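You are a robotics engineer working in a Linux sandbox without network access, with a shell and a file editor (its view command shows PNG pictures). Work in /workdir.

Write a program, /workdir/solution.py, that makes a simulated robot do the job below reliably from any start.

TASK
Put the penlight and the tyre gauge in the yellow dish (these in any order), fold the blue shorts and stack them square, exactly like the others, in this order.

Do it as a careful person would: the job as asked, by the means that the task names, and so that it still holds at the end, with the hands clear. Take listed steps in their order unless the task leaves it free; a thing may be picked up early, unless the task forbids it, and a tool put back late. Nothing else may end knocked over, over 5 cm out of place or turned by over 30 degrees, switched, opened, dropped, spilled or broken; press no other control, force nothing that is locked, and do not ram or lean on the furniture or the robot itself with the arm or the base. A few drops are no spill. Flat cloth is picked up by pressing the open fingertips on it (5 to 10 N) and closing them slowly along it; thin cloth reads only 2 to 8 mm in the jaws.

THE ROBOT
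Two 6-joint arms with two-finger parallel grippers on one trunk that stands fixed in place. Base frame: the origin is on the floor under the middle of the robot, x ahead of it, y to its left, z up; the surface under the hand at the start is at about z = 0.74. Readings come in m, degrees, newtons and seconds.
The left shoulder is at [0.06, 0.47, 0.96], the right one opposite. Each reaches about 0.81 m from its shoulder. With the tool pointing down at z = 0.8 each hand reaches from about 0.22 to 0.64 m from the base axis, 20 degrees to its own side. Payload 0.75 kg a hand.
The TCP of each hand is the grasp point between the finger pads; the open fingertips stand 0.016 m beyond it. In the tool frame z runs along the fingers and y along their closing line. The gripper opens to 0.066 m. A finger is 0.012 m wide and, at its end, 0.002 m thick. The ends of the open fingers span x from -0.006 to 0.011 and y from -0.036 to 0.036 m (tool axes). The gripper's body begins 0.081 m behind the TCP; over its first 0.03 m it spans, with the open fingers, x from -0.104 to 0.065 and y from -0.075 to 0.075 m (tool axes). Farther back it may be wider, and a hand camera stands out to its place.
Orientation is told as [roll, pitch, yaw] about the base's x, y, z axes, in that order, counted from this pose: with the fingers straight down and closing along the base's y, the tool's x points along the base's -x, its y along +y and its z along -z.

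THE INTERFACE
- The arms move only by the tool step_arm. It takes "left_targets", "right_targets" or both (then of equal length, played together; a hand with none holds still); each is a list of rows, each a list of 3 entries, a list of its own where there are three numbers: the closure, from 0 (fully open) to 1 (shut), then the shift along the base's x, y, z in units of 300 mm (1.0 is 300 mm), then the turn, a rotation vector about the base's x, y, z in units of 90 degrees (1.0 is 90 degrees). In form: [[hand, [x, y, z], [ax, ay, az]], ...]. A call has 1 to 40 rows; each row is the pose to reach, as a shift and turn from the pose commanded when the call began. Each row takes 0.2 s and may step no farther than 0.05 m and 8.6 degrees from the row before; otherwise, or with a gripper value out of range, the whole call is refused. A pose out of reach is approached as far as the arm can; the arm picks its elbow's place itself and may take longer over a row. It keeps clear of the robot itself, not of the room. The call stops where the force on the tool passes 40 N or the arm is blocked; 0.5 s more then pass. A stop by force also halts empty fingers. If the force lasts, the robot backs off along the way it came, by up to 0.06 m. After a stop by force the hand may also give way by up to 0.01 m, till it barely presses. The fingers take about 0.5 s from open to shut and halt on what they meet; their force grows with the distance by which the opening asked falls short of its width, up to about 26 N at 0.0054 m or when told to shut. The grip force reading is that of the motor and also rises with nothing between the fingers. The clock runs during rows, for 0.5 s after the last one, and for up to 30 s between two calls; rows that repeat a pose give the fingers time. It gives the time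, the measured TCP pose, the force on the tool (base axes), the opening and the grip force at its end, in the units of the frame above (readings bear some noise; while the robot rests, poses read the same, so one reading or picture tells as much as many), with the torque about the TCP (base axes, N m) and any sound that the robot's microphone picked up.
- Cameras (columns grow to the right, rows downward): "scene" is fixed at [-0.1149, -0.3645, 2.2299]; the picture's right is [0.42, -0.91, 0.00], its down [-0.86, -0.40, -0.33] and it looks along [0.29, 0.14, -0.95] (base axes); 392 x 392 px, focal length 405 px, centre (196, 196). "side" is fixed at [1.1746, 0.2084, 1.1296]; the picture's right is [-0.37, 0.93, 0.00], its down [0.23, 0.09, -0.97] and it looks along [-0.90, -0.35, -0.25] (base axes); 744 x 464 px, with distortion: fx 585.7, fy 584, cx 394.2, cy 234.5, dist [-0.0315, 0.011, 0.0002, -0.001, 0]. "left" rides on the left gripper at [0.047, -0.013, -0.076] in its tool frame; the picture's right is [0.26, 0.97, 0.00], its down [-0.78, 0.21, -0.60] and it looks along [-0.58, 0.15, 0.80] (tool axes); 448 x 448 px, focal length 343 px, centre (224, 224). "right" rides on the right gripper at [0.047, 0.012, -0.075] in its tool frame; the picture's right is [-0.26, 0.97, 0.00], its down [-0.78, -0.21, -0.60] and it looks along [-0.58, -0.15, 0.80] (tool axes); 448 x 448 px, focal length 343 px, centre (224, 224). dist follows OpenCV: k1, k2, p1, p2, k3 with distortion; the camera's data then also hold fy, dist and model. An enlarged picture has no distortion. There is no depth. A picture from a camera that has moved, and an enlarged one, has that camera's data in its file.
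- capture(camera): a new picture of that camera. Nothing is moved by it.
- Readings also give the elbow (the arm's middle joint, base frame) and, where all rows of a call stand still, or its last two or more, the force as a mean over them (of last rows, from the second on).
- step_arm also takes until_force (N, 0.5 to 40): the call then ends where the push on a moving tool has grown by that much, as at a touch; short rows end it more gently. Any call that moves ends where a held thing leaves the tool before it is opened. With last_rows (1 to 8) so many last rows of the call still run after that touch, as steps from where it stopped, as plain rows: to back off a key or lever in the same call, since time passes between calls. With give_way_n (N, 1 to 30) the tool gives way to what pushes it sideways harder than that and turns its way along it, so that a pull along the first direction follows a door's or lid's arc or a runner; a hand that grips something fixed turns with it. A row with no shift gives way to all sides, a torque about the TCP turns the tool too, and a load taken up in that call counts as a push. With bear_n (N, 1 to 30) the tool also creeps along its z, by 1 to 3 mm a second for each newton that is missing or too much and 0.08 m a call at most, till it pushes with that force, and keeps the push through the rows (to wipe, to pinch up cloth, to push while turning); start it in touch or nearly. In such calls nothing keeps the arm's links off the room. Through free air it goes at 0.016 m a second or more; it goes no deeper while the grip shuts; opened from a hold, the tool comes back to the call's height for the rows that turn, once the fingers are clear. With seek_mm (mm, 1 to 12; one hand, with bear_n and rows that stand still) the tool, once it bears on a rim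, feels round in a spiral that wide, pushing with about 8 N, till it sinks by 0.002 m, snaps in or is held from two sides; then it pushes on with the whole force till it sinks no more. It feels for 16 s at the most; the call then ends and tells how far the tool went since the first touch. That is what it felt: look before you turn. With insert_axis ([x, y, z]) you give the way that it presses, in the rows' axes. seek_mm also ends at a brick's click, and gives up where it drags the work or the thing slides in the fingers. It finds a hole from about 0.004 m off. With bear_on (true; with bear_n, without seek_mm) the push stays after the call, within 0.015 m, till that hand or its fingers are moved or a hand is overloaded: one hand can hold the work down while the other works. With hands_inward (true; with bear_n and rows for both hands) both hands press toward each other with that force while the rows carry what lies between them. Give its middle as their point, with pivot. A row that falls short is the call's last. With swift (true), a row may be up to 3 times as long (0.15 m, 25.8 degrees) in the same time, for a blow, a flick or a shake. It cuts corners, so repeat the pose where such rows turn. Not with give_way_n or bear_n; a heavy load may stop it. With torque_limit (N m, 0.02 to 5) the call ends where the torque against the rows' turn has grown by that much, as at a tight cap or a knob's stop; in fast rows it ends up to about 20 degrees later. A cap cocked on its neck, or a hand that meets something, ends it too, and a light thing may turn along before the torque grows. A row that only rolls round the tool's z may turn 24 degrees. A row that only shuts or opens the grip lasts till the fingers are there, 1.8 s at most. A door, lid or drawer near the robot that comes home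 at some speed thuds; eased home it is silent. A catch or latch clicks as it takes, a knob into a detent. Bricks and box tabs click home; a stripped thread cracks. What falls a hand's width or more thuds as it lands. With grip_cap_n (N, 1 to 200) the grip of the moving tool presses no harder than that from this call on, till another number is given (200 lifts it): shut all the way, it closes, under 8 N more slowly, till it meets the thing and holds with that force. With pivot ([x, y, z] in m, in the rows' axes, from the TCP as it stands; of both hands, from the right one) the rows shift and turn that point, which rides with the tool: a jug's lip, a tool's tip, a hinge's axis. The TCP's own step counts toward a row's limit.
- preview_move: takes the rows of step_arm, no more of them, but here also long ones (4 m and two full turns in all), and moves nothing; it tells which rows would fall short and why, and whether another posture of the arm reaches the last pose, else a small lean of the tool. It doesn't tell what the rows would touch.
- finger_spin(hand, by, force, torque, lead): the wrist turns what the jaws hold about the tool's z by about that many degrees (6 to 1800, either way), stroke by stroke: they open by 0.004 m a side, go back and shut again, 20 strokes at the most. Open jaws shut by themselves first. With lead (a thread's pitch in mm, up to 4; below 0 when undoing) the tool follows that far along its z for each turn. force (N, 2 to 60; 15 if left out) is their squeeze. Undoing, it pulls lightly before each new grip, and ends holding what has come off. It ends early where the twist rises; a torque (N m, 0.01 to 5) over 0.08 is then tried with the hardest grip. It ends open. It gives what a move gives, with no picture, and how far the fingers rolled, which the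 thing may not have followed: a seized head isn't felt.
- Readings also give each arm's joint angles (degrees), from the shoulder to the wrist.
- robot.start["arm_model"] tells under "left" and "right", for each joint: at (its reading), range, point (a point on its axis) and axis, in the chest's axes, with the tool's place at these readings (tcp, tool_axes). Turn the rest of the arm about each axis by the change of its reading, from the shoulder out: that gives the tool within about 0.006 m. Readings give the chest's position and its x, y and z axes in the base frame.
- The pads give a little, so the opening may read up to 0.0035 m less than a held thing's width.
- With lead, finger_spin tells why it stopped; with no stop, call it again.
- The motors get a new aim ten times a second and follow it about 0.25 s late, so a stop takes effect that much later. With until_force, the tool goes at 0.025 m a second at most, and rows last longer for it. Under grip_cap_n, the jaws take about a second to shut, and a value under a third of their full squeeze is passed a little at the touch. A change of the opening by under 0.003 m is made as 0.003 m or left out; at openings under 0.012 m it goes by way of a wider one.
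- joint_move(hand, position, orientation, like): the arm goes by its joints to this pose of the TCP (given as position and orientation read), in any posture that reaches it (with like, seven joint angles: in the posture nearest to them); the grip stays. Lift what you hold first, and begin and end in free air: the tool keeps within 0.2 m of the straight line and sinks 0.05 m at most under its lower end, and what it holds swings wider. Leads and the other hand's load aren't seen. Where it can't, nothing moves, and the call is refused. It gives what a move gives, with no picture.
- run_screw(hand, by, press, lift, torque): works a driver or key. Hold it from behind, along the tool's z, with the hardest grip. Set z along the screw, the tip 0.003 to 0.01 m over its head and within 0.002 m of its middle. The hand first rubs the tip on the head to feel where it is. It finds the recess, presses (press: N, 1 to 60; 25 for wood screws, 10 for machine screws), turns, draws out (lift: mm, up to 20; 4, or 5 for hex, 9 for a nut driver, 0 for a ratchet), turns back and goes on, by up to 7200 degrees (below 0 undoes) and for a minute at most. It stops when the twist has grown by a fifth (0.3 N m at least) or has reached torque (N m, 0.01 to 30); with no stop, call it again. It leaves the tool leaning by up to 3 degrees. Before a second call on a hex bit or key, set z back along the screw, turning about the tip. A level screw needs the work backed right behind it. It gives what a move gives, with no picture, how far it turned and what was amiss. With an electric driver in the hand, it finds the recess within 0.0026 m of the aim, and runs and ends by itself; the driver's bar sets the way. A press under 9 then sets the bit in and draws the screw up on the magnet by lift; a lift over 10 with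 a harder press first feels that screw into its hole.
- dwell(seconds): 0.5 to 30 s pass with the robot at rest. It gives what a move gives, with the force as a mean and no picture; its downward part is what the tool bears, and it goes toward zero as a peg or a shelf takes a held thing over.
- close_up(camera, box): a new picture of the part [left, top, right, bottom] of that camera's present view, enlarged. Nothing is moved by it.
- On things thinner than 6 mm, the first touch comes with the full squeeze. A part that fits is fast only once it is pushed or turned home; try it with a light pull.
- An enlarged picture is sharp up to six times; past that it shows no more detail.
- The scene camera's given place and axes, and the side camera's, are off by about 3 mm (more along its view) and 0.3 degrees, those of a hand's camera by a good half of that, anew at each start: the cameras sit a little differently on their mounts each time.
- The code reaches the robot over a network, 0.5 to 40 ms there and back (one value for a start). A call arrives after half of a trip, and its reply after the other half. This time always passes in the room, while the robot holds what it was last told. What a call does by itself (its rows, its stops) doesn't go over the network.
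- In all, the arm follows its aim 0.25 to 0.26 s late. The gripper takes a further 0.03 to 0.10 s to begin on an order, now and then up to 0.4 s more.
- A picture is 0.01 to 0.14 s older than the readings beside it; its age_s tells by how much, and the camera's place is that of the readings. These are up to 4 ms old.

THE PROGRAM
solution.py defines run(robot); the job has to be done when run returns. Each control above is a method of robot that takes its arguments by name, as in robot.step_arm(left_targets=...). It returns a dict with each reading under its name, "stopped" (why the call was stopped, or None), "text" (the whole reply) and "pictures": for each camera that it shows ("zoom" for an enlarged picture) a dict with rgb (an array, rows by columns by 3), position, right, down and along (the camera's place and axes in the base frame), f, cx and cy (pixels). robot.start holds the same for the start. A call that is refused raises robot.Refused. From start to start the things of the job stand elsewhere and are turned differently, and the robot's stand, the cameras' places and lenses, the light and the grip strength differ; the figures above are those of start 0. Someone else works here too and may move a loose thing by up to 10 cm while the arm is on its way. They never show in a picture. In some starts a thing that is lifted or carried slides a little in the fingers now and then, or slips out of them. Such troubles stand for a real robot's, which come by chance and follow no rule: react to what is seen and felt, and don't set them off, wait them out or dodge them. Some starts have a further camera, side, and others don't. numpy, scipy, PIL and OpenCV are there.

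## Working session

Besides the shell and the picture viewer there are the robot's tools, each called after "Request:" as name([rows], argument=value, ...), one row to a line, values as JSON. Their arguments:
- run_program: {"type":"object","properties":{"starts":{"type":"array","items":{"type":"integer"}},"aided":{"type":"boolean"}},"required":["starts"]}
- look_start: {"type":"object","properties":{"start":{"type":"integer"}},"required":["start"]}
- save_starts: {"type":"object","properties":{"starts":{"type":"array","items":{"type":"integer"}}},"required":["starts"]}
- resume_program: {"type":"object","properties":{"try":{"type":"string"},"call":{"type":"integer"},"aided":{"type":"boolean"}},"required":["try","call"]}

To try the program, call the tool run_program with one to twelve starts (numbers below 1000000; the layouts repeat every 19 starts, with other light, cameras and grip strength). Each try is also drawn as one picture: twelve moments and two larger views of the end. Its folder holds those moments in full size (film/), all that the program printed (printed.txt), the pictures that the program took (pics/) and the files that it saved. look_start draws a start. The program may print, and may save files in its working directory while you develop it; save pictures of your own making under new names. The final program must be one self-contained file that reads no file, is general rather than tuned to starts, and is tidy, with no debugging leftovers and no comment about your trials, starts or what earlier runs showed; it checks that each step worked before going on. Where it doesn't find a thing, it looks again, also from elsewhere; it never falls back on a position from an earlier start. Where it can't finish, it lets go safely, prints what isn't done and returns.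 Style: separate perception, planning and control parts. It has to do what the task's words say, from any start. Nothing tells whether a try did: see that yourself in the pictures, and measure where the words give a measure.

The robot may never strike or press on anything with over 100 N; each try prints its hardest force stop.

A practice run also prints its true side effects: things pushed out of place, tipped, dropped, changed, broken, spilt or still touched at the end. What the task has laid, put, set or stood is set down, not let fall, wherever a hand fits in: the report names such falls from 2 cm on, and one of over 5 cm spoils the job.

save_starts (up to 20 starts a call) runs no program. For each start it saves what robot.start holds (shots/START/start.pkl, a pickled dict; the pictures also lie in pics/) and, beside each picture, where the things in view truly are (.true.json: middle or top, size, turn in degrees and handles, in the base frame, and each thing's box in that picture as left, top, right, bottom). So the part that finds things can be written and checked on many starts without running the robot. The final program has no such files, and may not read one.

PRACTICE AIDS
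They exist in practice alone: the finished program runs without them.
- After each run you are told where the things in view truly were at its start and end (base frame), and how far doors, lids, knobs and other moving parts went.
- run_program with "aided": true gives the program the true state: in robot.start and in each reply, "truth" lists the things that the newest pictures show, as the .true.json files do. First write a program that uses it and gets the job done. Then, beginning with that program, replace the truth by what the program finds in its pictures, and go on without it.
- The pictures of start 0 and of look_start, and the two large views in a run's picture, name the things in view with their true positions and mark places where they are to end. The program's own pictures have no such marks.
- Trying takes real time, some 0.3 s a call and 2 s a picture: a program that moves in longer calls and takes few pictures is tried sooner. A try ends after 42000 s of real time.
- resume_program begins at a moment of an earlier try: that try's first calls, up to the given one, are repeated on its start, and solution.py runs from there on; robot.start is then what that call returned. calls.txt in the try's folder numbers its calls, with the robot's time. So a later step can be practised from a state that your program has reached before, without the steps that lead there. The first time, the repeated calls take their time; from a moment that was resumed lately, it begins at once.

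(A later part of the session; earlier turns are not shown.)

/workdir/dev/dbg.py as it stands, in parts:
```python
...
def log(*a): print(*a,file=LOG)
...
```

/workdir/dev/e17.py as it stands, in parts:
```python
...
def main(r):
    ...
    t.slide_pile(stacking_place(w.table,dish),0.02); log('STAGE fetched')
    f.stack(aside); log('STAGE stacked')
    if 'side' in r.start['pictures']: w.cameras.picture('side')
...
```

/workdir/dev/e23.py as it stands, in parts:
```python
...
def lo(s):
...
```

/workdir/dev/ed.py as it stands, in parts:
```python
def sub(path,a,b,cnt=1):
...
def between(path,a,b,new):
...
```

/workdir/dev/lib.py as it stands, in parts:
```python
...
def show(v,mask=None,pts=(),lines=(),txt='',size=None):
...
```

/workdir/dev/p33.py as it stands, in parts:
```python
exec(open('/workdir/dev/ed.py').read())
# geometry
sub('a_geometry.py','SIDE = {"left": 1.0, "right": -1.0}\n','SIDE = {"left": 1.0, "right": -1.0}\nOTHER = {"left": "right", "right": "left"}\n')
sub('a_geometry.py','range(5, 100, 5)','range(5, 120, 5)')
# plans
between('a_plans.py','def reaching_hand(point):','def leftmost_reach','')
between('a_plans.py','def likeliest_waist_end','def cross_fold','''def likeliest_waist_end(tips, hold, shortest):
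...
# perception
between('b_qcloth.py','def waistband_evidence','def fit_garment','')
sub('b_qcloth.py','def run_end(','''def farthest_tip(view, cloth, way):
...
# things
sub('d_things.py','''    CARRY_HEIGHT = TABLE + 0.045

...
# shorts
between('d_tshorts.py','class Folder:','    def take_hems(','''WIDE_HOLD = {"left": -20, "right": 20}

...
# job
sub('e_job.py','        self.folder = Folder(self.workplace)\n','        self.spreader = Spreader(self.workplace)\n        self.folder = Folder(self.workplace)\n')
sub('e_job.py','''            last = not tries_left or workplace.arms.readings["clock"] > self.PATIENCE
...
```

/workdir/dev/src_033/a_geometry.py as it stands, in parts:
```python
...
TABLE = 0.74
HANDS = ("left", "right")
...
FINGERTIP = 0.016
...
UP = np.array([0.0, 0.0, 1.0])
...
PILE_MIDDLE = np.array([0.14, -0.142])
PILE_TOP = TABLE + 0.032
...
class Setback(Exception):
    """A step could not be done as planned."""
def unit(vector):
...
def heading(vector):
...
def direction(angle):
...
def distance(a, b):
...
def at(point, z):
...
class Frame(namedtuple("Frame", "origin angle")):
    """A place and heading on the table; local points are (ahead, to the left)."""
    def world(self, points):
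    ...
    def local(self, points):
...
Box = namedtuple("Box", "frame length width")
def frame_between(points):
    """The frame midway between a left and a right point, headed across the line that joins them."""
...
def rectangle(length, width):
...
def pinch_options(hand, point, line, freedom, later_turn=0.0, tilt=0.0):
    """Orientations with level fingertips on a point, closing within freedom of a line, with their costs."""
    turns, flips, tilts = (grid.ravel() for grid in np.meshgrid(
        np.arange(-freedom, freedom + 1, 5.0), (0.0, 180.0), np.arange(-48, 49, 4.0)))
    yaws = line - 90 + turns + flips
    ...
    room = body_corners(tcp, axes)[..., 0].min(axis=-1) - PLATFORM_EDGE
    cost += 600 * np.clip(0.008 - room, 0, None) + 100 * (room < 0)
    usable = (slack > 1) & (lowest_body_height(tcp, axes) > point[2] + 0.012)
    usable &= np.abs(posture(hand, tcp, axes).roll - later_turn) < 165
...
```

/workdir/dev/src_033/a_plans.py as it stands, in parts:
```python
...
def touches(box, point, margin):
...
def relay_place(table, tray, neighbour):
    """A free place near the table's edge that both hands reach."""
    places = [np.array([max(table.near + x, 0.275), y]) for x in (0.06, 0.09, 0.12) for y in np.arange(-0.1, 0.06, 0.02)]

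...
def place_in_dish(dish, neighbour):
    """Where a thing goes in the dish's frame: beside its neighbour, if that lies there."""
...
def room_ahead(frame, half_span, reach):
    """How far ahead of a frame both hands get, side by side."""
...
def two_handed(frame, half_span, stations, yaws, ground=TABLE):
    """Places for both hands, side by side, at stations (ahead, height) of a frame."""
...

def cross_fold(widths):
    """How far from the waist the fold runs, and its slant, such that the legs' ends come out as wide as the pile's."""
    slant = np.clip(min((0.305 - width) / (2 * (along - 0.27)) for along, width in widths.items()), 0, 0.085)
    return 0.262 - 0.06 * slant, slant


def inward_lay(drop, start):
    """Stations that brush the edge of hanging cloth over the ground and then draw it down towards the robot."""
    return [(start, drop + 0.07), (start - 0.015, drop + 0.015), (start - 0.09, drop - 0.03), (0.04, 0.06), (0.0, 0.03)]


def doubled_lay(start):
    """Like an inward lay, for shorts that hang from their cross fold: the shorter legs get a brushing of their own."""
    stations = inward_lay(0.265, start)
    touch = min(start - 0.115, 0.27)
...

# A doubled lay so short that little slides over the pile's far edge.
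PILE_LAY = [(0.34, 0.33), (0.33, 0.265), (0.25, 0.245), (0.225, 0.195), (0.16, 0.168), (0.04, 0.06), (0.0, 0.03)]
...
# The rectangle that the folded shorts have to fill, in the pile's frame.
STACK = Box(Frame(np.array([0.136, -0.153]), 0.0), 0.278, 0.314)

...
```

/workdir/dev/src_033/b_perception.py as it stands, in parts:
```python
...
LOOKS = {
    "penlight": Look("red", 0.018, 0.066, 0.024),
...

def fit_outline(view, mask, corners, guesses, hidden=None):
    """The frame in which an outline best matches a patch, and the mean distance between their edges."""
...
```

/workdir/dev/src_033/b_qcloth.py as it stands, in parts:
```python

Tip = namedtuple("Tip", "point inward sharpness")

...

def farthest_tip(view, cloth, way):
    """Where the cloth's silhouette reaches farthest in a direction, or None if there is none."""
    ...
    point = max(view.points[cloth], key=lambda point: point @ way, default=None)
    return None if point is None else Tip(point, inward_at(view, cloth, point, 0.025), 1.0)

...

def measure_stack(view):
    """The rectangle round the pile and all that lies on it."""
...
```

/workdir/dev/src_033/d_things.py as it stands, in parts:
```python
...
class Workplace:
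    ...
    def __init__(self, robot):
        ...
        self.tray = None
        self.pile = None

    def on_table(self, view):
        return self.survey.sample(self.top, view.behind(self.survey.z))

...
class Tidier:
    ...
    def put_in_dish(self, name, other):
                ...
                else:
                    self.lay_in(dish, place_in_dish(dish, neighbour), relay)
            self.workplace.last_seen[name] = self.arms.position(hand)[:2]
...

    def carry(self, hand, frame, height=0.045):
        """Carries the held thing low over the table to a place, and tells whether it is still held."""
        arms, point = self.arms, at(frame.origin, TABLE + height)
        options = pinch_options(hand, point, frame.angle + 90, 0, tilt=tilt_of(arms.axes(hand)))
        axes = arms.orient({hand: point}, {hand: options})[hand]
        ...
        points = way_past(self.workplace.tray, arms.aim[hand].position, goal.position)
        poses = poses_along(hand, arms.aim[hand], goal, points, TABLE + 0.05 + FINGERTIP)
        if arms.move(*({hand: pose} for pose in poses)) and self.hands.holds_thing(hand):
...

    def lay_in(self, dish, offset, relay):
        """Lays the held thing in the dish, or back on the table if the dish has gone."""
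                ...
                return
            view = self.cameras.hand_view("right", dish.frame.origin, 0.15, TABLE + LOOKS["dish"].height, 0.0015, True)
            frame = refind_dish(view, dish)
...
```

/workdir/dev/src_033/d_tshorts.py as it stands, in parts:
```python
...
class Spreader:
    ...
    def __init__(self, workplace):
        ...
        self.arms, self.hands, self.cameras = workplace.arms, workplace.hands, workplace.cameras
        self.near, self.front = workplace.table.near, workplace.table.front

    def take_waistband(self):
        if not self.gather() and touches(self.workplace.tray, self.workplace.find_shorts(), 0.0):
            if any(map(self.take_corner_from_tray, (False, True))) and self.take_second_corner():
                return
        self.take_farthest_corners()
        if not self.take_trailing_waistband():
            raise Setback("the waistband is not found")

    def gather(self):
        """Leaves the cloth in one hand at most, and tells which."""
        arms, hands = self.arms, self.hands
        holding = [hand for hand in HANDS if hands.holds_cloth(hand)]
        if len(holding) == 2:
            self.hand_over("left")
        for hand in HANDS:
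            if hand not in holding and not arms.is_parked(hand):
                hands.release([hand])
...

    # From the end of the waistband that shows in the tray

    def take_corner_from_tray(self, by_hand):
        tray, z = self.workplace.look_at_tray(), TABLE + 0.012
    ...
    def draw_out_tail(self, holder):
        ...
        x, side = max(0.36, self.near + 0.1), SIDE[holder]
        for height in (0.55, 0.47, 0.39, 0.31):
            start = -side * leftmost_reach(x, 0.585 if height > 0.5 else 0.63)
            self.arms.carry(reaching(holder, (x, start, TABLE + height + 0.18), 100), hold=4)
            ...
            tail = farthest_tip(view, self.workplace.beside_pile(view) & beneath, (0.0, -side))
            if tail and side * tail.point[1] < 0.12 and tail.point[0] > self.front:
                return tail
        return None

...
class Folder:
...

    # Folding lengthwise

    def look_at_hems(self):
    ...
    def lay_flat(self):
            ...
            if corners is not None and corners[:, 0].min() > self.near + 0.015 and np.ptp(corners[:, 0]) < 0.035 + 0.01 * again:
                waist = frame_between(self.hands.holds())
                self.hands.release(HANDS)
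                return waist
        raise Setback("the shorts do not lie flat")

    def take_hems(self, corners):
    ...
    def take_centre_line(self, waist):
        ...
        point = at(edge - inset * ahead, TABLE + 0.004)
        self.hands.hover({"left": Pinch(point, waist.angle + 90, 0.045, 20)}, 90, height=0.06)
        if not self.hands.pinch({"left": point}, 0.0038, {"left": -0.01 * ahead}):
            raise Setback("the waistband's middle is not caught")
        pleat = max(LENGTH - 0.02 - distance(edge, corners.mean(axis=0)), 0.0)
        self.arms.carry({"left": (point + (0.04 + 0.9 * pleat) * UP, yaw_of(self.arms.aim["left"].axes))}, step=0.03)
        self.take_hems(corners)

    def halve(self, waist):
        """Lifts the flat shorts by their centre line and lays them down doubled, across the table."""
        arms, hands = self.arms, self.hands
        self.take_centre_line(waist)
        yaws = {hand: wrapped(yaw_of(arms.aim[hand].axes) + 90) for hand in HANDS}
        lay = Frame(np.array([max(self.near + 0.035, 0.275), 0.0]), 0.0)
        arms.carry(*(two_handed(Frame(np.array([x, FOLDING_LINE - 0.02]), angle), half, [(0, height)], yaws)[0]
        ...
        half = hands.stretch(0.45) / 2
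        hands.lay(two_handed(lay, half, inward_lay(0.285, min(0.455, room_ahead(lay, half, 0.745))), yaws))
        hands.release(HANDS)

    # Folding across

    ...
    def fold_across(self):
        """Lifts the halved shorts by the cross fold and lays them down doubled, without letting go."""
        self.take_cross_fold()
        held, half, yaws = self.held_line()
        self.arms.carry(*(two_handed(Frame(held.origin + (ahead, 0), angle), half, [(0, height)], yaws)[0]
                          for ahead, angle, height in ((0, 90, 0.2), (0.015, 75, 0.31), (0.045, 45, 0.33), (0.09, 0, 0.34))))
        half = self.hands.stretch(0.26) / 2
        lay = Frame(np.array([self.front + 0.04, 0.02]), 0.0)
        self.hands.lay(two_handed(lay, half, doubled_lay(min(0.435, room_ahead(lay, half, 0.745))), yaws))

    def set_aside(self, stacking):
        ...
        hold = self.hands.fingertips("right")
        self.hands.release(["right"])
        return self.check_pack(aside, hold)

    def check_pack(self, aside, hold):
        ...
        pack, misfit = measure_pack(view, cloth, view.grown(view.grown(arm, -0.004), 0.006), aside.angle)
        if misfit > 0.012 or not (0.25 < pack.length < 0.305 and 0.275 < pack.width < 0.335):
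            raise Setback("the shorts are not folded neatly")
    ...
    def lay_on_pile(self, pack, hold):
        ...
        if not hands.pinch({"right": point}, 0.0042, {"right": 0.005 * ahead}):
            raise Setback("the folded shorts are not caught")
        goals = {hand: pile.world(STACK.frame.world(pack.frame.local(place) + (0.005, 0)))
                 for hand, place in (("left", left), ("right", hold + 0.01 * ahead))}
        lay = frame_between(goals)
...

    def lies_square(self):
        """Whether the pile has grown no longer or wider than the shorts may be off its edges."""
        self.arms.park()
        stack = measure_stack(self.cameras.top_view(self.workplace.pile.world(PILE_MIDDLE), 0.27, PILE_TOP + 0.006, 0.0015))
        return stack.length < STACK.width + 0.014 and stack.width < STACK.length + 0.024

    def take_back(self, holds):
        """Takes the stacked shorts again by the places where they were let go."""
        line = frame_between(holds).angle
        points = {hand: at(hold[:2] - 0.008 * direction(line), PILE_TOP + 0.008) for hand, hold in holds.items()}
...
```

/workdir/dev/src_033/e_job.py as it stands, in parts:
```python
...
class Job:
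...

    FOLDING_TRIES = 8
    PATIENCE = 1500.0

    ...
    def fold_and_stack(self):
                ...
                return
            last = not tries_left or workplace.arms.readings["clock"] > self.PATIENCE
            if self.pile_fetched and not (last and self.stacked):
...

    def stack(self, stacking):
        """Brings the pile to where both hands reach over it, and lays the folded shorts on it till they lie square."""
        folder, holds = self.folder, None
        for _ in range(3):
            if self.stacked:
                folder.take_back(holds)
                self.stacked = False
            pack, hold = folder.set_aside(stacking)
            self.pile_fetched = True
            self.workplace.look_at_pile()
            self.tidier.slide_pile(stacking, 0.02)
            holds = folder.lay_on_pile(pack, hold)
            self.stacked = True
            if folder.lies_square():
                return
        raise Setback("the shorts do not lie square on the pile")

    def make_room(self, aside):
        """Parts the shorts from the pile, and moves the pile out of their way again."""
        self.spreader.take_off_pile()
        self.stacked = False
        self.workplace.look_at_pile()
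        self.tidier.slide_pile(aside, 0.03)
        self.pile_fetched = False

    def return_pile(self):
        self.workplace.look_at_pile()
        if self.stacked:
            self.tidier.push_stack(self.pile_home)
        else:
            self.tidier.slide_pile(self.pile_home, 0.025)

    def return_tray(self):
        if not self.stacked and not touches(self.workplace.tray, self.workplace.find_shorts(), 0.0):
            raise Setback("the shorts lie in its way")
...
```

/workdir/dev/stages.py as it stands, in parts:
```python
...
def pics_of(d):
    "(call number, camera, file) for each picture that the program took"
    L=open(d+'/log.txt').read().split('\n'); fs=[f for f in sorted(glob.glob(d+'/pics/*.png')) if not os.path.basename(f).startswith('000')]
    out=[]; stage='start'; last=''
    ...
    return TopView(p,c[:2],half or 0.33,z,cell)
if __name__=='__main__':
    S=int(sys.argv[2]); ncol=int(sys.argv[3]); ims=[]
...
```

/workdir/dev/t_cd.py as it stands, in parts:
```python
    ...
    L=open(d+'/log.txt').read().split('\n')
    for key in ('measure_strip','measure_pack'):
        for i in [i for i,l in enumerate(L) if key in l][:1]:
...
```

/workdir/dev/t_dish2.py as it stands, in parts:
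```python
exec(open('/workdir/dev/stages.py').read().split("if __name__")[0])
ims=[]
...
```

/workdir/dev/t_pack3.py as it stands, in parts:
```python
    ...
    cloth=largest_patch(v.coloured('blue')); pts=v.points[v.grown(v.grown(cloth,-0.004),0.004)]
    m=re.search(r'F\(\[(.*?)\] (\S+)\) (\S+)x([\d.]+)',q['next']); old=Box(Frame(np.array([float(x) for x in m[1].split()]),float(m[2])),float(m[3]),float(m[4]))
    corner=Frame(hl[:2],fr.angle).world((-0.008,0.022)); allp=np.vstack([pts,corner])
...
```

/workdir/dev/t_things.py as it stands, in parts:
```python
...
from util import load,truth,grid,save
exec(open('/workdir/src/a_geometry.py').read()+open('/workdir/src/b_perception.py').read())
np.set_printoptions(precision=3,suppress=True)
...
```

View /workdir/runs/033_start155/film.png

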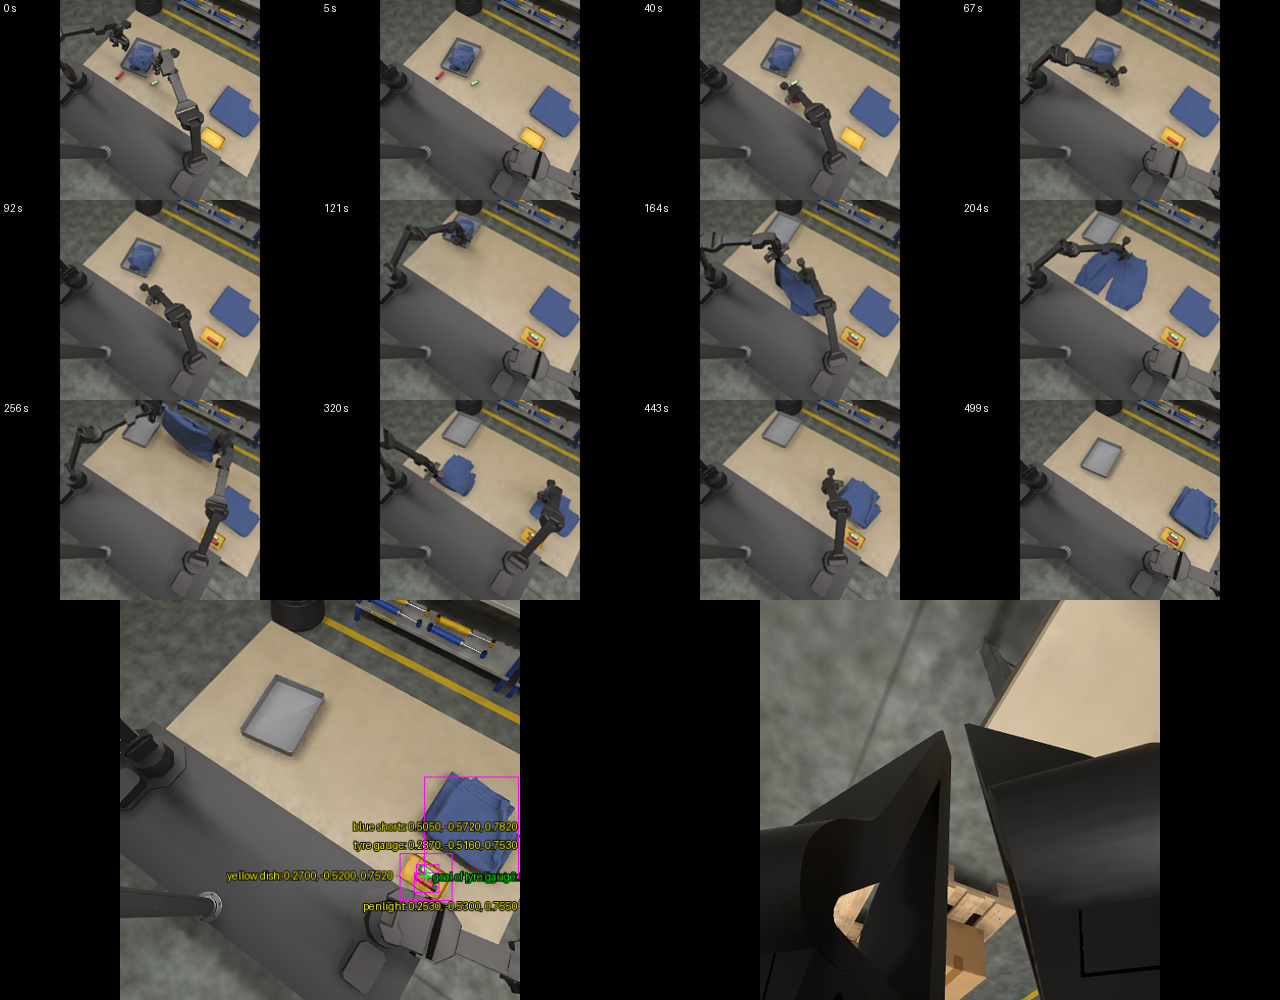

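```bash
cd /workdir && cat > dev/t_over.py <<'EOF'
exec(open('/workdir/dev/stages.py').read().split("if __name__")[0])
ims=[]
def fr(l):
    m=re.search(r'F\(\[(.*?)\] (\S+)\)',l); return Frame(np.array([float(x) for x in m[1].split()]),float(m[2]))
for d in runs(sys.argv[1]):
    P=pics_of(d); L=open(d+'/log.txt').read().split('\n')
    for k in [k for k,l in enumerate(L) if l.startswith('STAGE stacked')]:
        q=next((x for x in P if x['cam']=='zoom' and L.index(x['line'])>k),None)
        if not q: continue
        pf=fr([l for l in L[:k] if '= pile' in l][-1]); pk=[l for l in L[:k] if 'measure_pack' in l][-1]
        v=TopView(pic(q['file']),pf.world(PILE_MIDDLE),0.27,PILE_TOP+0.006,0.0015)
        cloth=v.grown(largest_patch(v.grown(v.coloured('blue'),-0.004)),0.004); face=v.top_face(cloth,PILE_TOP-TABLE-0.01)
        l=pf.local(v.points[face]); lo,hi=l.min(0),l.max(0); b=v.box(face)
        print(d.split('/')[-1],'pack',pk.split(') ')[1][:11],f'over near {-lo[0]*1000:.0f} far {(hi[0]-.275)*1000:.0f} left {hi[1]*1000:.0f} right {(-lo[1]-.314)*1000:.0f}  box {b.length:.3f}x{b.width:.3f}')
        ims.append(show(v,lines=[pf.world(STACK.frame.world(rectangle(STACK.length,STACK.width)))],txt=d[-3:],size=int(sys.argv[2]) if sys.argv[2:] else 400))
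save(grid(ims,4),'a')
EOF
python3 dev/t_over.py 032,033
```

```text
032_start134 pack 0.275x0.314 over near 20 far 3 left 10 right -4  box 0.320x0.286
032_start138 pack 0.276x0.312 over near 9 far 5 left 4 right -5  box 0.313x0.289
032_start140 pack 0.281x0.315 over near 20 far 6 left 27 right 3  box 0.330x0.288
032_start142 pack 0.287x0.298 over near 15 far -2 left 4 right -11  box 0.306x0.291
032_start144 pack 0.277x0.290 over near 1 far -4 left 5 right -11  box 0.307x0.273
032_start145 pack 0.283x0.305 over near 25 far 4 left 3 right -6  box 0.318x0.298
033_start152 pack 0.254x0.314 over near -0 far 5 left 11 right -12  box 0.314x0.280
033_start155 pack 0.294x0.293 over near 7 far 17 left 4 right -11  box 0.308x0.293
033_start167 pack 0.265x0.312 over near 14 far 4 left 4 right 9  box 0.329x0.282
033_start168 pack 0.281x0.294 over near -1 far 7 left 4 right -0  box 0.317x0.284
033_start170 pack 0.264x0.313 over near -2 far 5 left 4 right -5  box 0.313x0.279
```

```bash
cd /workdir && for d in runs/032_start* runs/033_start*; do a=$(grep -m1 "= cross_fold" $d/log.txt); b=$(grep -m1 "= measure_pack" $d/log.txt); [ -n "$b" ] && echo "$d $a $b"; done | cut -c1-170; grep -nE "STAGE|SETBACK|farthest|tip_near|span|pinch<|>>" runs/033_start165/log.txt | sed -n 22,90p | cut -c1-150
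```

```text
runs/032_start134    = cross_fold (0.259, 0.050)    = measure_pack (Box(F([0.367 0.212] 17.9) 0.275x0.314), 0.007)
runs/032_start138    = cross_fold (0.260, 0.035)    = measure_pack (Box(F([0.376 0.194] 0.9) 0.276x0.312), 0.006)
runs/032_start140    = cross_fold (0.257, 0.079)    = measure_pack (Box(F([0.445 0.199] 11.0) 0.281x0.315), 0.007)
runs/032_start142    = cross_fold (0.261, 0.015)    = measure_pack (Box(F([0.372 0.182] 1.2) 0.287x0.298), 0.008)
runs/032_start144    = cross_fold (0.258, 0.074)    = measure_pack (Box(F([0.364 0.196] 9.7) 0.277x0.290), 0.008)
runs/032_start145    = cross_fold (0.257, 0.085)    = measure_pack (Box(F([0.396 0.187] 3.1) 0.283x0.305), 0.006)
runs/033_start152    = cross_fold (0.258, 0.074)    = measure_pack (Box(F([0.392 0.19 ] 0.0) 0.254x0.314), 0.007)
runs/033_start154    = cross_fold (0.257, 0.085)    = measure_pack (Box(F([0.437 0.213] 12.0) 0.302x0.305), 0.013)
runs/033_start155    = cross_fold (0.259, 0.050)    = measure_pack (Box(F([0.375 0.182] 6.0) 0.294x0.293), 0.007)
runs/033_start156    = cross_fold (0.257, 0.085)    = measure_pack (Box(F([0.413 0.219] 7.0) 0.257x0.275), 0.016)
runs/033_start160    = cross_fold (0.257, 0.085)    = measure_pack (Box(F([0.46  0.237] 11.5) 0.276x0.257), 0.012)
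runs/033_start162    = cross_fold (0.257, 0.085)    = measure_pack (Box(F([0.427 0.202] 0.0) 0.249x0.342), 0.016)
runs/033_start167    = cross_fold (0.257, 0.079)    = measure_pack (Box(F([0.434 0.195] 7.0) 0.265x0.312), 0.011)
runs/033_start168    = cross_fold (0.257, 0.085)    = measure_pack (Box(F([0.405 0.214] 11.0) 0.281x0.294), 0.008)
runs/033_start170    = cross_fold (0.261, 0.015)    = measure_pack (Box(F([0.375 0.204] 3.0) 0.264x0.313), 0.010)
203:   = tip_near ([0.48, 0.072], [-0.988, -0.154], 0.695078)
205:    >> heard: thud, thud, thud
207:#123 [179.5 rt491] pinch<pinch_or_leave | r [0.447 0.066 0.766] e[ -6  -7 -24] F[ 1  1 -1] o0.0039 g32 y60 t30
214:   = span 0.38 0.328
216:STAGE hung 
217:STAGE lay
224:STAGE flat
234:#144 [219.4 rt870] pinch<take_centre_line | l [0.603 0.091 0.762] e[ -5   5 -24] F[-1  0 -2] o0.0024 g32 y-7 t40
240:#150 [228.8 rt963] pinch<take_centre_line | l [0.6   0.085 0.761] e[ -5   4 -24] F[ 0  1 -1] o0.0024 g32 y-7 t40
246:#156 [237.9 rt1050] pinch<take_centre_line | l [0.596 0.086 0.762] e[ -5   5 -24] F[-1  0 -1] o0.0024 g32 y-7 t40
252:#162 [247.2 rt1147] pinch<take_centre_line | l [0.593 0.083 0.762] e[ -5   4 -24] F[-1  0 -1] o0.0027 g32 y-7 t40
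253:SETBACK the waistband's middle is not caught
254:STAGE corner
255:STAGE chain
256:#163 [249.2 rt1172] raise_clear<take_farthest_corners | l [0.601 0.078 1.072] e[  8  -6 -28] F[-2  1 -5] o0.0026 g32 y-6 t44
257:#164 [251.4 rt1192] raise_clear<take_farthest_corners | l [0.522 0.237 1.373] e[ 22 -13 -17] F[-1  1 -6] o0.0026 g32 y-27 t69
258:#165 [253.9 rt1217] draw_out_tail<take_farthest_corners | l [0.436 0.001 1.465] e[ 11 -11  -5] F[-2  5 -7] o0.0024 g32 y-54 t110
259:#166 [256.6 rt1239] draw_out_tail<take_farthest_corners | l [0.437 0.292 1.288] e[12 -8 -2] F[ 2 -1  0] o0.0024 g32 y-26 t71
261:   = farthest_tip None
262:#168 [259.6 rt1264] draw_out_tail<take_farthest_corners | l [ 0.433 -0.052  1.385] e[ 8 -9 -5] F[-6  4 -6] o0.0024 g32 y-56 t101
263:#169 [262.5 rt1288] draw_out_tail<take_farthest_corners | l [0.436 0.29  1.208] e[ 11 -10  -2] F[ 4 -2 -1] o0.0024 g32 y-26 t71
265:   = farthest_tip None
266:#171 [265.5 rt1312] draw_out_tail<take_farthest_corners | l [ 0.431 -0.049  1.302] e[ 7 -5 -8] F[-2  5 -5] o0.0024 g31 y-57 t91
267:#172 [268.7 rt1337] draw_out_tail<take_farthest_corners | l [0.433 0.294 1.127] e[ 8 -6 -3] F[ 3 -2 -1] o0.0023 g32 y-26 t66
269:   = farthest_tip ([0.321, 0.181], [0.597, 0.802], 1.000)
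270:#174 [271.7 rt1364] draw_out_tail<take_farthest_corners | l [ 0.43  -0.048  1.225] e[ 5 -5 -5] F[-3  6 -5] o0.0023 g32 y-56 t81
271:#175 [274.7 rt1391] draw_out_tail<take_farthest_corners | l [0.431 0.295 1.049] e[ 6 -5 -1] F[ 3 -2 -1] o0.0023 g32 y-27 t66
273:   = farthest_tip ([0.322, 0.097], [0.378, 0.926], 1.000)
274:#177 [278.4 rt1422] draw_out_tail<take_farthest_corners | l [0.435 0.004 1.467] e[10 -9 -3] F[-1  2 -3] o0.0023 g32 y-54 t111
275:#178 [281.1 rt1444] draw_out_tail<take_farthest_corners | l [0.44  0.292 1.288] e[15 -8 -2] F[ 3 -3 -1] o0.0023 g31 y-26 t71
277:   = farthest_tip None
278:#180 [284.1 rt1468] draw_out_tail<take_farthest_corners | l [ 0.435 -0.053  1.384] e[10 -9 -6] F[-5  3 -5] o0.0023 g32 y-56 t101
279:#181 [287.1 rt1496] draw_out_tail<take_farthest_corners | l [0.437 0.293 1.209] e[12 -7 -1] F[ 3 -3 -2] o0.0023 g32 y-26 t71
281:   = farthest_tip ([0.343, 0.242], [0.128, 0.992], 1.000)
282:#183 [290.1 rt1520] draw_out_tail<take_farthest_corners | l [ 0.432 -0.053  1.302] e[  7 -10  -8] F[-2  5 -5] o0.0023 g32 y-57 t91
283:#184 [293.1 rt1555] draw_out_tail<take_farthest_corners | l [0.433 0.292 1.129] e[ 9 -8 -1] F[ 3 -1 -1] o0.0023 g32 y-26 t66
285:   = farthest_tip ([0.321, 0.112], [0.608, 0.794], 1.000)
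286:#186 [296.1 rt1605] draw_out_tail<take_farthest_corners | l [ 0.434 -0.046  1.224] e[ 9 -3 -6] F[-3  5 -4] o0.0023 g32 y-56 t81
287:#187 [299.1 rt1657] draw_out_tail<take_farthest_corners | l [0.431 0.295 1.05 ] e[ 7 -5  0] F[ 3 -3 -1] o0.0023 g32 y-27 t66
289:   = farthest_tip ([0.322, 0.023], [0.56, 0.828], 1.000)
290:#189 [302.7 rt1723] draw_out_tail<take_farthest_corners | l [0.436 0.004 1.467] e[11 -9 -3] F[-3  6 -9] o0.0023 g32 y-55 t111
291:#190 [305.5 rt1772] draw_out_tail<take_farthest_corners | l [0.437 0.294 1.288] e[12 -6 -2] F[ 2 -1  0] o0.0023 g32 y-26 t71
293:   = farthest_tip None
294:#192 [308.5 rt1829] draw_out_tail<take_farthest_corners | l [ 0.435 -0.054  1.387] e[ 10 -11  -3] F[-5  4 -6] o0.0023 g32 y-56 t101
295:#193 [311.4 rt1876] draw_out_tail<take_farthest_corners | l [0.433 0.293 1.207] e[ 9 -7 -3] F[ 4 -2 -1] o0.0023 g32 y-26 t71
297:   = farthest_tip ([0.354, 0.223], [-0.143, 0.99], 1.000)
298:#195 [314.4 rt1923] draw_out_tail<take_farthest_corners | l [ 0.431 -0.048  1.304] e[ 6 -5 -6] F[-2  6 -5] o0.0023 g32 y-57 t91
299:#196 [317.4 rt1968] draw_out_tail<take_farthest_corners | l [0.433 0.294 1.129] e[ 9 -6 -1] F[ 3 -1 -1] o0.0023 g32 y-27 t66
301:   = farthest_tip ([0.339, 0.113], [0.08, 0.997], 1.000)
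302:#198 [320.4 rt2019] draw_out_tail<take_farthest_corners | l [ 0.432 -0.049  1.226] e[ 7 -5 -4] F[-3  5 -4] o0.0023 g32 y-56 t81
303:#199 [323.4 rt2068] draw_out_tail<take_farthest_corners | l [0.429 0.293 1.051] e[ 4 -7  1] F[ 3 -3 -2] o0.0023 g32 y-27 t66
305:   = farthest_tip ([0.321, 0.007], [0.633, 0.774], 1.000)
306:#201 [327.1 rt2130] draw_out_tail<take_farthest_corners | l [0.436 0.003 1.465] e[ 11 -10  -5] F[-2  2 -5] o0.0023 g32 y-54 t111
307:#202 [329.6 rt2170] draw_out_tail<take_farthest_corners | l [0.439 0.292 1.288] e[14 -8 -2] F[ 4 -2 -1] o0.0023 g32 y-26 t71
309:   = farthest_tip None
310:#204 [332.6 rt2217] draw_out_tail<take_farthest_corners | l [ 0.434 -0.051  1.385] e[ 9 -8 -5] F[-5  6 -6] o0.0023 g32 y-56 t101
311:#205 [335.8 rt2263] draw_out_tail<take_farthest_corners | l [0.435 0.295 1.207] e[10 -5 -3] F[ 3 -2 -1] o0.0023 g32 y-26 t71
313:   = farthest_tip ([0.358, 0.235], [-0.119, 0.993], 1.000)
314:#207 [338.8 rt2309] draw_out_tail<take_farthest_corners | l [ 0.433 -0.05   1.304] e[ 8 -7 -6] F[-2  5 -5] o0.0023 g32 y-57 t91
315:#208 [341.7 rt2355] draw_out_tail<take_farthest_corners | l [0.434 0.293 1.128] e[ 9 -7 -2] F[ 4 -2  0] o0.0023 g32 y-27 t66
317:   = farthest_tip ([0.345, 0.115], [0.013, 1.0], 1.000)
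318:#210 [344.7 rt2403] draw_out_tail<take_farthest_corners | l [ 0.43  -0.05   1.224] e[ 5 -6 -6] F[-2  5 -5] o0.0023 g32 y-56 t81
319:#211 [347.7 rt2453] draw_out_tail<take_farthest_corners | l [0.431 0.293 1.049] e[ 6 -7 -1] F[ 4 -4 -2] o0.0023 g32 y-27 t66
321:   = farthest_tip ([0.351, -0.001], [-0.104, 0.995], 1.000)
324:   = tip_near ([0.361, -0.003], [-0.08, 0.997], 0.57382953)
328:#218 [358.7 rt2651] pinch<pinch_or_leave | r [0.352 0.02  0.781] e[-4 -1 -6] F[-2 -4 -1] o0.0035 g32 y-29 t2
329:#219 [361.4 rt2703] take_farthest_corners<take_waistband | l [0.472 0.19  1.161] e[ 2 -6  1] F[-6  3 -6] o0.0023 g32 y-21 t17 | r [ 0.47  -0.19   
333:   = span 0.72 0.413
335:#224 [366.1 rt2784] hand_over<take_farthest_corners | l [0.443 0.122 1.074] e[3 0 3] F[-6  5 -5] o0.0023 g32 y-42 t7 | r [ 0.451 -0.076  1.322] e[
```

```bash
cd /workdir && cat > /tmp/ed1.py <<'EOF'
exec(open('/workdir/dev/ed.py').read())
# soft limit on the closing line
sub('a_geometry.py','''    """Orientations with level fingertips on a point, closing within freedom of a line, with their costs."""
    turns, flips, tilts = (grid.ravel() for grid in np.meshgrid(
        np.arange(-freedom, freedom + 1, 5.0), (0.0, 180.0), np.arange(-48, 49, 4.0)))''',
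'''    """Orientations with level fingertips on a point, closing within freedom of a line if they can, with their costs."""
    turns, flips, tilts = (grid.ravel() for grid in np.meshgrid(
        np.arange(-freedom - 20, freedom + 21, 5.0), (0.0, 180.0), np.arange(-48, 49, 4.0)))''')
sub('a_geometry.py','''    cost += 600 * np.clip(0.008 - room, 0, None) + 100 * (room < 0)
''','''    cost += 600 * np.clip(0.008 - room, 0, None) + 100 * (room < 0) + 80 * (np.abs(turns) > freedom)
''')
sub('a_plans.py','for x in (0.06, 0.09, 0.12) for y','for x in (0.09, 0.12) for y')
between('a_plans.py','def cross_fold','# A doubled lay so short','''def cross_fold(widths):
    """How far from the waist the fold runs, and its slant, such that the legs' ends come out as wide as the pile's."""
    slant = np.clip(min((0.311 - width) / (2 * (along - 0.27)) for along, width in widths.items()), 0, 0.09)
    return 0.262 - 0.06 * slant, slant


def inward_lay(drop, start):
    """Stations that brush the long and then the short edge of hanging cloth over the ground, towards the robot."""
    touch = min(start - 0.115, 0.27)
    return [(start, drop + 0.07), (start - 0.015, drop + 0.015), (start - 0.09, drop - 0.03),
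            (touch, 0.2), (touch - 0.085, 0.17), (0.04, 0.06), (0.0, 0.03)]


''')
sub('a_plans.py','# A doubled lay so short','# An inward lay so short')
between('b_qcloth.py','def measure_stack',None,'''def measure_overhang(view, frame, box):
    """How far the pile and all that lies on it stand out of a box in its frame: behind and to the right, ahead and to the left."""
    cloth = view.grown(largest_patch(view.grown(view.coloured("blue"), -0.004)), 0.004)
    local = box.frame.local(frame.local(view.points[view.top_face(cloth, PILE_TOP - TABLE - 0.01)]))
    return np.array([-local.min(axis=0), local.max(axis=0)]) - (box.length / 2, box.width / 2)
''')
sub('a_plans.py','STACK = Box(Frame(np.array([0.136, -0.153]), 0.0), 0.278, 0.314)','STACK = Box(Frame(np.array([0.139, -0.154]), 0.0), 0.278, 0.314)')

# things
sub('d_things.py','self.lay_in(dish, place_in_dish(dish, neighbour), relay)','self.lay_in(name, dish, place_in_dish(dish, neighbour), relay)')
between('d_things.py','    def lay_in(','            view = self.cameras.hand_view("right"','''    def carry_to_dish(self, name, frame):
        """Carries the held thing low into the dish; higher over the rim only if it has swung down in the fingers."""
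        before = self.cameras.held_patch("right", name)
        beside = frame.origin + 0.13 * unit(self.arms.position("right")[:2] - frame.origin)
        if not self.carry("right", Frame(beside, frame.angle)):
            return False
        rise = 0.03 * (overlap(before, self.cameras.held_patch("right", name)) < 0.7)
        self.arms.shift({"right": rise * UP})
        return self.carry("right", frame, rise)

    def lay_in(self, name, dish, offset, relay):
        """Lays the held thing in the dish, or back on the table if the dish has gone."""
        for _ in range(3):
            if not self.carry_to_dish(name, Frame(dish.frame.world(offset), dish.frame.angle)):
                return
''')
sub('d_things.py','''    def carry(self, hand, frame, height=0.045):''','''    def carry(self, hand, frame, rise=0.0):''')
sub('d_things.py','at(frame.origin, TABLE + height)\n        options','at(frame.origin, TABLE + 0.045 + rise)\n        options')
sub('d_things.py','points, TABLE + 0.05 + FINGERTIP)','points, TABLE + 0.05 + rise + FINGERTIP)')
sub('b_perception.py','''def fit_outline(''','''def overlap(patch, other):
    return (patch & other).sum() / max((patch | other).sum(), 1)


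def fit_outline(''')
s=open('/workdir/src/b_perception.py').read()+'''
    def held_patch(self, hand, name):
        """Where a thing shows in the picture of the hand that holds it."""
        picture = cv2.GaussianBlur(self.picture(hand)["rgb"].astype(np.float32), (0, 0), 2)
        return largest_patch(COLOURS[LOOKS[name].colour](*np.moveaxis(picture, -1, 0)))
'''
open('/workdir/src/b_perception.py','w').write(s)
EOF
python3 /tmp/ed1.py; grep -n "overlap" src/*.py | cut -c1-140; sed -n 312,322p src/a_geometry.py
```

```text
src/a_plans.py:205:    overlap = np.minimum(local.real + 0.02, 0.175 - np.abs(local.imag + 0.15)).max(axis=-1)
src/a_plans.py:206:    return np.degrees(angles[:, -1]), np.exp(growth), overlap
src/a_plans.py:218:    angles, growth, overlap = pile_motions(frame.angle, holds, paths, dish, DRAG_GYRATION)
src/a_plans.py:219:    shove = (overlap.max(axis=1) - overlap[:, [0, -1]].max(axis=1).clip(0, 0.02)).clip(0)
src/a_plans.py:271:        angles, _, overlap = pile_motions(angles[states], holds, np.linspace(starts, ends, 5, axis=1), dish, PUSH_GYRATIO
src/a_plans.py:275:        costs += 3 * (overlap[:, 1:].max(axis=1) + 0.12 * lengths - overlap[:, 0].clip(0.016)).clip(0)
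src/b_perception.py:120:def overlap(patch, other):
src/d_things.py:195:        rise = 0.03 * (overlap(before, self.cameras.held_patch("right", name)) < 0.7)
    choices = []
    for height, bulge in ((0.16, 0.0), (0.17, -0.08), (0.10, 0.03), (0.08, 0.08)):
        ways = {hand: poses_along(hand, starts[hand], goal, arc(hand, starts[hand].position, goal.position, bulge),
                                  TABLE + height) for hand, goal in goals.items()}
        waypoints = [dict(zip(ways, poses)) for poses in zip(*ways.values())]
        pairs = [[{**starts, **waypoint}[hand] for hand in HANDS] for waypoint in waypoints]
        choices.append((min(clearance(left.position, left.axes[None], right.position, right.axes[None]).item()
                            for left, right in pairs), waypoints))
        if choices[-1][0] > 0.02:
            break
    return max(choices, key=lambda choice: choice[0])[1]
```

```bash
cd /workdir && cat > /tmp/ed2.py <<'EOF'
exec(open('/workdir/dev/ed.py').read())
sub('b_perception.py','def overlap(patch, other):','def likeness(patch, other):')
between('d_things.py','    def carry_to_dish(','    def lay_in(','''    def carry_to_dish(self, name, frame):
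        """Carries the held thing low over the dish; higher over its rim only if it has swung down in the fingers."""
        before = self.cameras.held_patch("right", name)
        if not self.carry("right", Frame(frame.origin + (0, 0.13), frame.angle)):
            return False
        rise = 0.03 * (likeness(before, self.cameras.held_patch("right", name)) < 0.7)
        self.arms.shift({"right": rise * UP})
        return self.carry("right", frame, rise)

''')
sub('d_things.py','''        self.pile = None

''','''        self.pile = None
        self.waist_corner = None

''')

# restart from a waist corner whose place is known
between('d_tshorts.py','    def take_waistband(','    def gather(','''    def take_waistband(self):
        if self.take_first_corner() and self.take_second_corner():
            return
        self.take_farthest_corners()
        if not self.take_trailing_waistband():
            raise Setback("the waistband is not found")

    def take_first_corner(self):
        """Takes an end of the waistband with the left hand, if it is known where one lies; tells whether it has."""
        corner, self.workplace.waist_corner = self.workplace.waist_corner, None
        if corner is not None:
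            return self.take_corner_from_table(corner)
        in_tray = not self.gather() and touches(self.workplace.tray, self.workplace.find_shorts(), 0.0)
        return in_tray and any(map(self.take_corner_from_tray, (False, True)))

''')
sub('d_tshorts.py','    # From the end of the waistband that shows in the tray\n\n','''    # From one end of the waistband

    def take_corner_from_table(self, expected):
        """Pinches the outermost end of the waistband so narrowly that the other end stays out, should it lie beneath."""
        hands = self.hands
        hands.leave_lying()
        for inset, opening, thickest in ((0.014, 0.036, 0.0045), (0.009, 0.028, 0.0045), (0.009, 0.022, 0.006)):
            view, cloth = self.workplace.look_at_shorts(expected.point, 0.2, cell=0.0015)
            tip = outermost_tip(cloth_tips(view, cloth, view.seen, 0.016), expected) or expected
            point = at(tip.point + inset * expected.inward, TABLE + 0.004)
            hands.hover({"left": Pinch(point, heading(expected.inward), opening, 45)}, height=0.05)
            seen = tip_near(self.cameras.hand_view("left", tip.point, 0.07, TABLE + 0.012), tip.point, 0.02) or tip
            point += at(seen.point - tip.point, 0)
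            if hands.pinch({"left": point}, force=8.0, level=False) and self.arms.opening("left") < thickest:
                return True
            hands.put_back({"left": point}, {"left": closure_for(opening)})
        return False

''')
sub('b_qcloth.py','def farthest_tip(','''def outermost_tip(tips, expected):
    """Of the corners close to an expected one, that which stands out farthest its way, or None."""
    tips = [tip for tip in tips if distance(tip.point, expected.point) < 0.075]
    return min(tips, key=lambda tip: tip.point @ expected.inward, default=None)


def farthest_tip(''')
sub('b_qcloth.py','Tip = namedtuple("Tip", "point inward sharpness")','Tip = namedtuple("Tip", "point inward sharpness", defaults=(1.0,))')
sub('b_qcloth.py','inward_at(view, cloth, point, 0.025), 1.0)','inward_at(view, cloth, point, 0.025))')
s=open('/workdir/src/c_control.py').read()+'''
    def leave_lying(self):
        """Lowers the hands that are shut to the table, and takes both hands away."""
        arms = self.arms
        shut = [hand for hand in HANDS if arms.aim[hand].closure > 0.94]
        if shut:
            arms.shift({hand: min(TABLE + 0.02 - self.fingertips(hand)[2], 0) * UP for hand in shut}, step=0.03)
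            self.release(shut)
        arms.park()
'''
open('/workdir/src/c_control.py','w').write(s)

between('d_tshorts.py','        for height in (0.55, 0.47, 0.39, 0.31):','            start = -side','        for height in (0.55, 0.47, 0.39, 0.31, 0.23, 0.15):\n')
sub('d_tshorts.py','''            if tail and side * tail.point[1] < 0.12 and tail.point[0] > self.front:
                return tail
''','''            if tail and tail.point[0] < self.front:
                x = min(x + 0.07, 0.51)
            elif tail and side * tail.point[1] < 0.12:
                return tail
''')

sub('d_tshorts.py','''                waist = frame_between(self.hands.holds())
                self.hands.release(HANDS)
                return waist
''','''                waist = frame_between(self.hands.holds())
                self.hands.release(HANDS)
                self.note_corner(waist, (0.01, half + 0.015), -135)
                return waist
''')
sub('d_tshorts.py','''    # Folding lengthwise
''','''    def note_corner(self, frame, point, inward):
        """Remembers where an end of the waistband lies, in case the folding has to begin anew."""
        self.workplace.waist_corner = Tip(frame.world(point), direction(frame.angle + inward))

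    # Folding lengthwise
''')
between('d_tshorts.py','        self.hands.hover({"left": Pinch(point, waist.angle + 90','        pleat = max(','''        self.hands.hover({"left": Pinch(point, waist.angle + 90, 0.045, 20)}, 90, height=0.06)
        for least in (0.0038, 0.0036, 0.0033):
            if self.hands.pinch({"left": point}, least):
                break
            # The lower layer lags behind, so the upper one is set back onto it.
            point -= at(0.016 * ahead, 0)
            self.hands.put_back({"left": point}, {"left": closure_for(0.045)})
        else:
            raise Setback("the waistband's middle is not caught")
''')
sub('d_tshorts.py','''        self.take_centre_line(waist)
''','''        self.take_centre_line(waist)
        self.workplace.waist_corner = None
''')
sub('d_tshorts.py','''min(0.455, room_ahead(lay, half, 0.745))), yaws))
        hands.release(HANDS)
''','''min(0.455, room_ahead(lay, half, 0.745))), yaws))
        hands.release(HANDS)
        self.note_corner(lay, (0.16, half + 0.025), -150)
''')
sub('d_tshorts.py','''        self.take_cross_fold()
''','''        self.take_cross_fold()
        self.workplace.waist_corner = None
''')
sub('d_tshorts.py','''        lay = Frame(np.array([self.front + 0.04, 0.02]), 0.0)
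        self.hands.lay(two_handed(lay, half, doubled_lay(min(0.435, room_ahead(lay, half, 0.745))), yaws))
''','''        lay = Frame(np.array([max(self.near + 0.02, 0.3), 0.01]), 0.0)
        self.hands.lay(two_handed(lay, half, inward_lay(0.265, min(0.435, room_ahead(lay, half, 0.745))), yaws))
''')
sub('d_tshorts.py','''        self.hands.release(["right"])
        return self.check_pack''','''        self.hands.release(["right"])
        self.note_corner(aside, (0.24, -0.04), 120)
        return self.check_pack''')
sub('d_tshorts.py','(0.25 < pack.length < 0.305 and 0.275 < pack.width < 0.335)','(0.252 < pack.length < 0.3 and 0.289 < pack.width < 0.335)')
sub('d_tshorts.py','''            raise Setback("the folded shorts are not caught")
''','''            raise Setback("the folded shorts are not caught")
        self.workplace.waist_corner = None
''')
sub('d_tshorts.py','pack.frame.local(place) + (0.005, 0)))','pack.frame.local(place) + self.allowance))')
sub('d_tshorts.py','''        self.near, self.front = workplace.table.near, workplace.table.front

    def note_corner''','''        self.near, self.front = workplace.table.near, workplace.table.front
        self.allowance = np.array([0.001, 0.003])

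    def note_corner''')
between('d_tshorts.py','    def lies_square(','    def take_back(','''    def lies_square(self):
        """Whether the shorts keep within the pile's edges; the next lay allows for what stands out."""
        self.arms.park()
        pile = self.workplace.pile
        overhang = measure_overhang(self.cameras.top_view(pile.world(PILE_MIDDLE), 0.27, PILE_TOP + 0.006, 0.0015), pile, STACK)
        self.allowance += 0.6 * np.subtract(*overhang.clip(0))
        return overhang.max() < 0.014

''')

between('e_job.py','    def stack(self','    def return_pile','''    def stack(self, stacking):
        """Brings the pile to where both hands reach over it, and lays the folded shorts on it till they lie square."""
        folder = self.folder
        pack, hold = folder.set_aside(stacking)
        for _ in range(3):
            self.pile_fetched = True
            self.workplace.look_at_pile()
            self.tidier.slide_pile(stacking, 0.02)
            holds = folder.lay_on_pile(pack, hold)
            self.stacked = True
            if folder.lies_square():
                return
            if self.out_of_patience():
                break
            folder.take_back(holds)
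            self.stacked = False
            pack, hold = folder.set_aside(stacking)
        raise Setback("the shorts do not lie square on the pile")

    def out_of_patience(self):
        return self.workplace.arms.readings["clock"] > self.PATIENCE

    def make_room(self, aside):
        """Parts the shorts from the pile, and moves the pile out of their way again."""
        if self.workplace.waist_corner is None:
            self.spreader.take_off_pile()
        else:
            self.workplace.hands.leave_lying()
        self.stacked = False
        self.workplace.look_at_pile()
        self.tidier.slide_pile(aside, 0.03)
        self.pile_fetched = False

''')
sub('e_job.py','last = not tries_left or workplace.arms.readings["clock"] > self.PATIENCE','last = not tries_left or self.out_of_patience()')
sub('e_job.py','FOLDING_TRIES = 8\n    PATIENCE = 1500.0','FOLDING_TRIES = 10\n    PATIENCE = 1700.0')
EOF
python3 /tmp/ed2.py && sed -n '/def carry(self, hand/,/def slide_tray/p' src/d_things.py
```

```text
    def carry(self, hand, frame, rise=0.0):
        """Carries the held thing low over the table to a place, and tells whether it is still held."""
        arms, point = self.arms, at(frame.origin, TABLE + 0.045 + rise)
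        options = pinch_options(hand, point, frame.angle + 90, 0, tilt=tilt_of(arms.axes(hand)))
        axes = arms.orient({hand: point}, {hand: options})[hand]
        goal = Goal(point - FINGERTIP * axes[:, 2], axes)
        points = way_past(self.workplace.tray, arms.aim[hand].position, goal.position)
        poses = poses_along(hand, arms.aim[hand], goal, points, TABLE + 0.05 + rise + FINGERTIP)
        if arms.move(*({hand: pose} for pose in poses)) and self.hands.holds_thing(hand):
            return True
        if self.hands.holds_thing(hand):
            self.hands.lower(hand, at(arms.position(hand), TABLE + 0.004))
        self.hands.let_go(hand)
        return False

    def set_down(self, hand, frame):
        if self.carry(hand, frame):
            self.hands.lower(hand, at(frame.origin, TABLE + 0.003))
            self.hands.let_go(hand, 0.025)

    def carry_to_dish(self, name, frame):
        """Carries the held thing low over the dish; higher over its rim only if it has swung down in the fingers."""
        before = self.cameras.held_patch("right", name)
        if not self.carry("right", Frame(frame.origin + (0, 0.13), frame.angle)):
            return False
        rise = 0.03 * (likeness(before, self.cameras.held_patch("right", name)) < 0.7)
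        self.arms.shift({"right": rise * UP})
        return self.carry("right", frame, rise)

    def lay_in(self, name, dish, offset, relay):
        """Lays the held thing in the dish, or back on the table if the dish has gone."""
        for _ in range(3):
            if not self.carry_to_dish(name, Frame(dish.frame.world(offset), dish.frame.angle)):
                return
            view = self.cameras.hand_view("right", dish.frame.origin, 0.15, TABLE + LOOKS["dish"].height, 0.0015, True)
            frame = refind_dish(view, dish)
            if frame is None:
                break
            along, across = dish.frame.local(frame.origin)
            if abs(along) < 0.045 and abs(across) < 0.02:
                self.hands.lower("right", at(dish.frame.world(offset + (0, across)), TABLE + 0.009))
                return self.hands.let_go("right")
            dish = dish._replace(frame=frame)
        self.set_down("right", relay)

    def slide_tray(self, goal):
```

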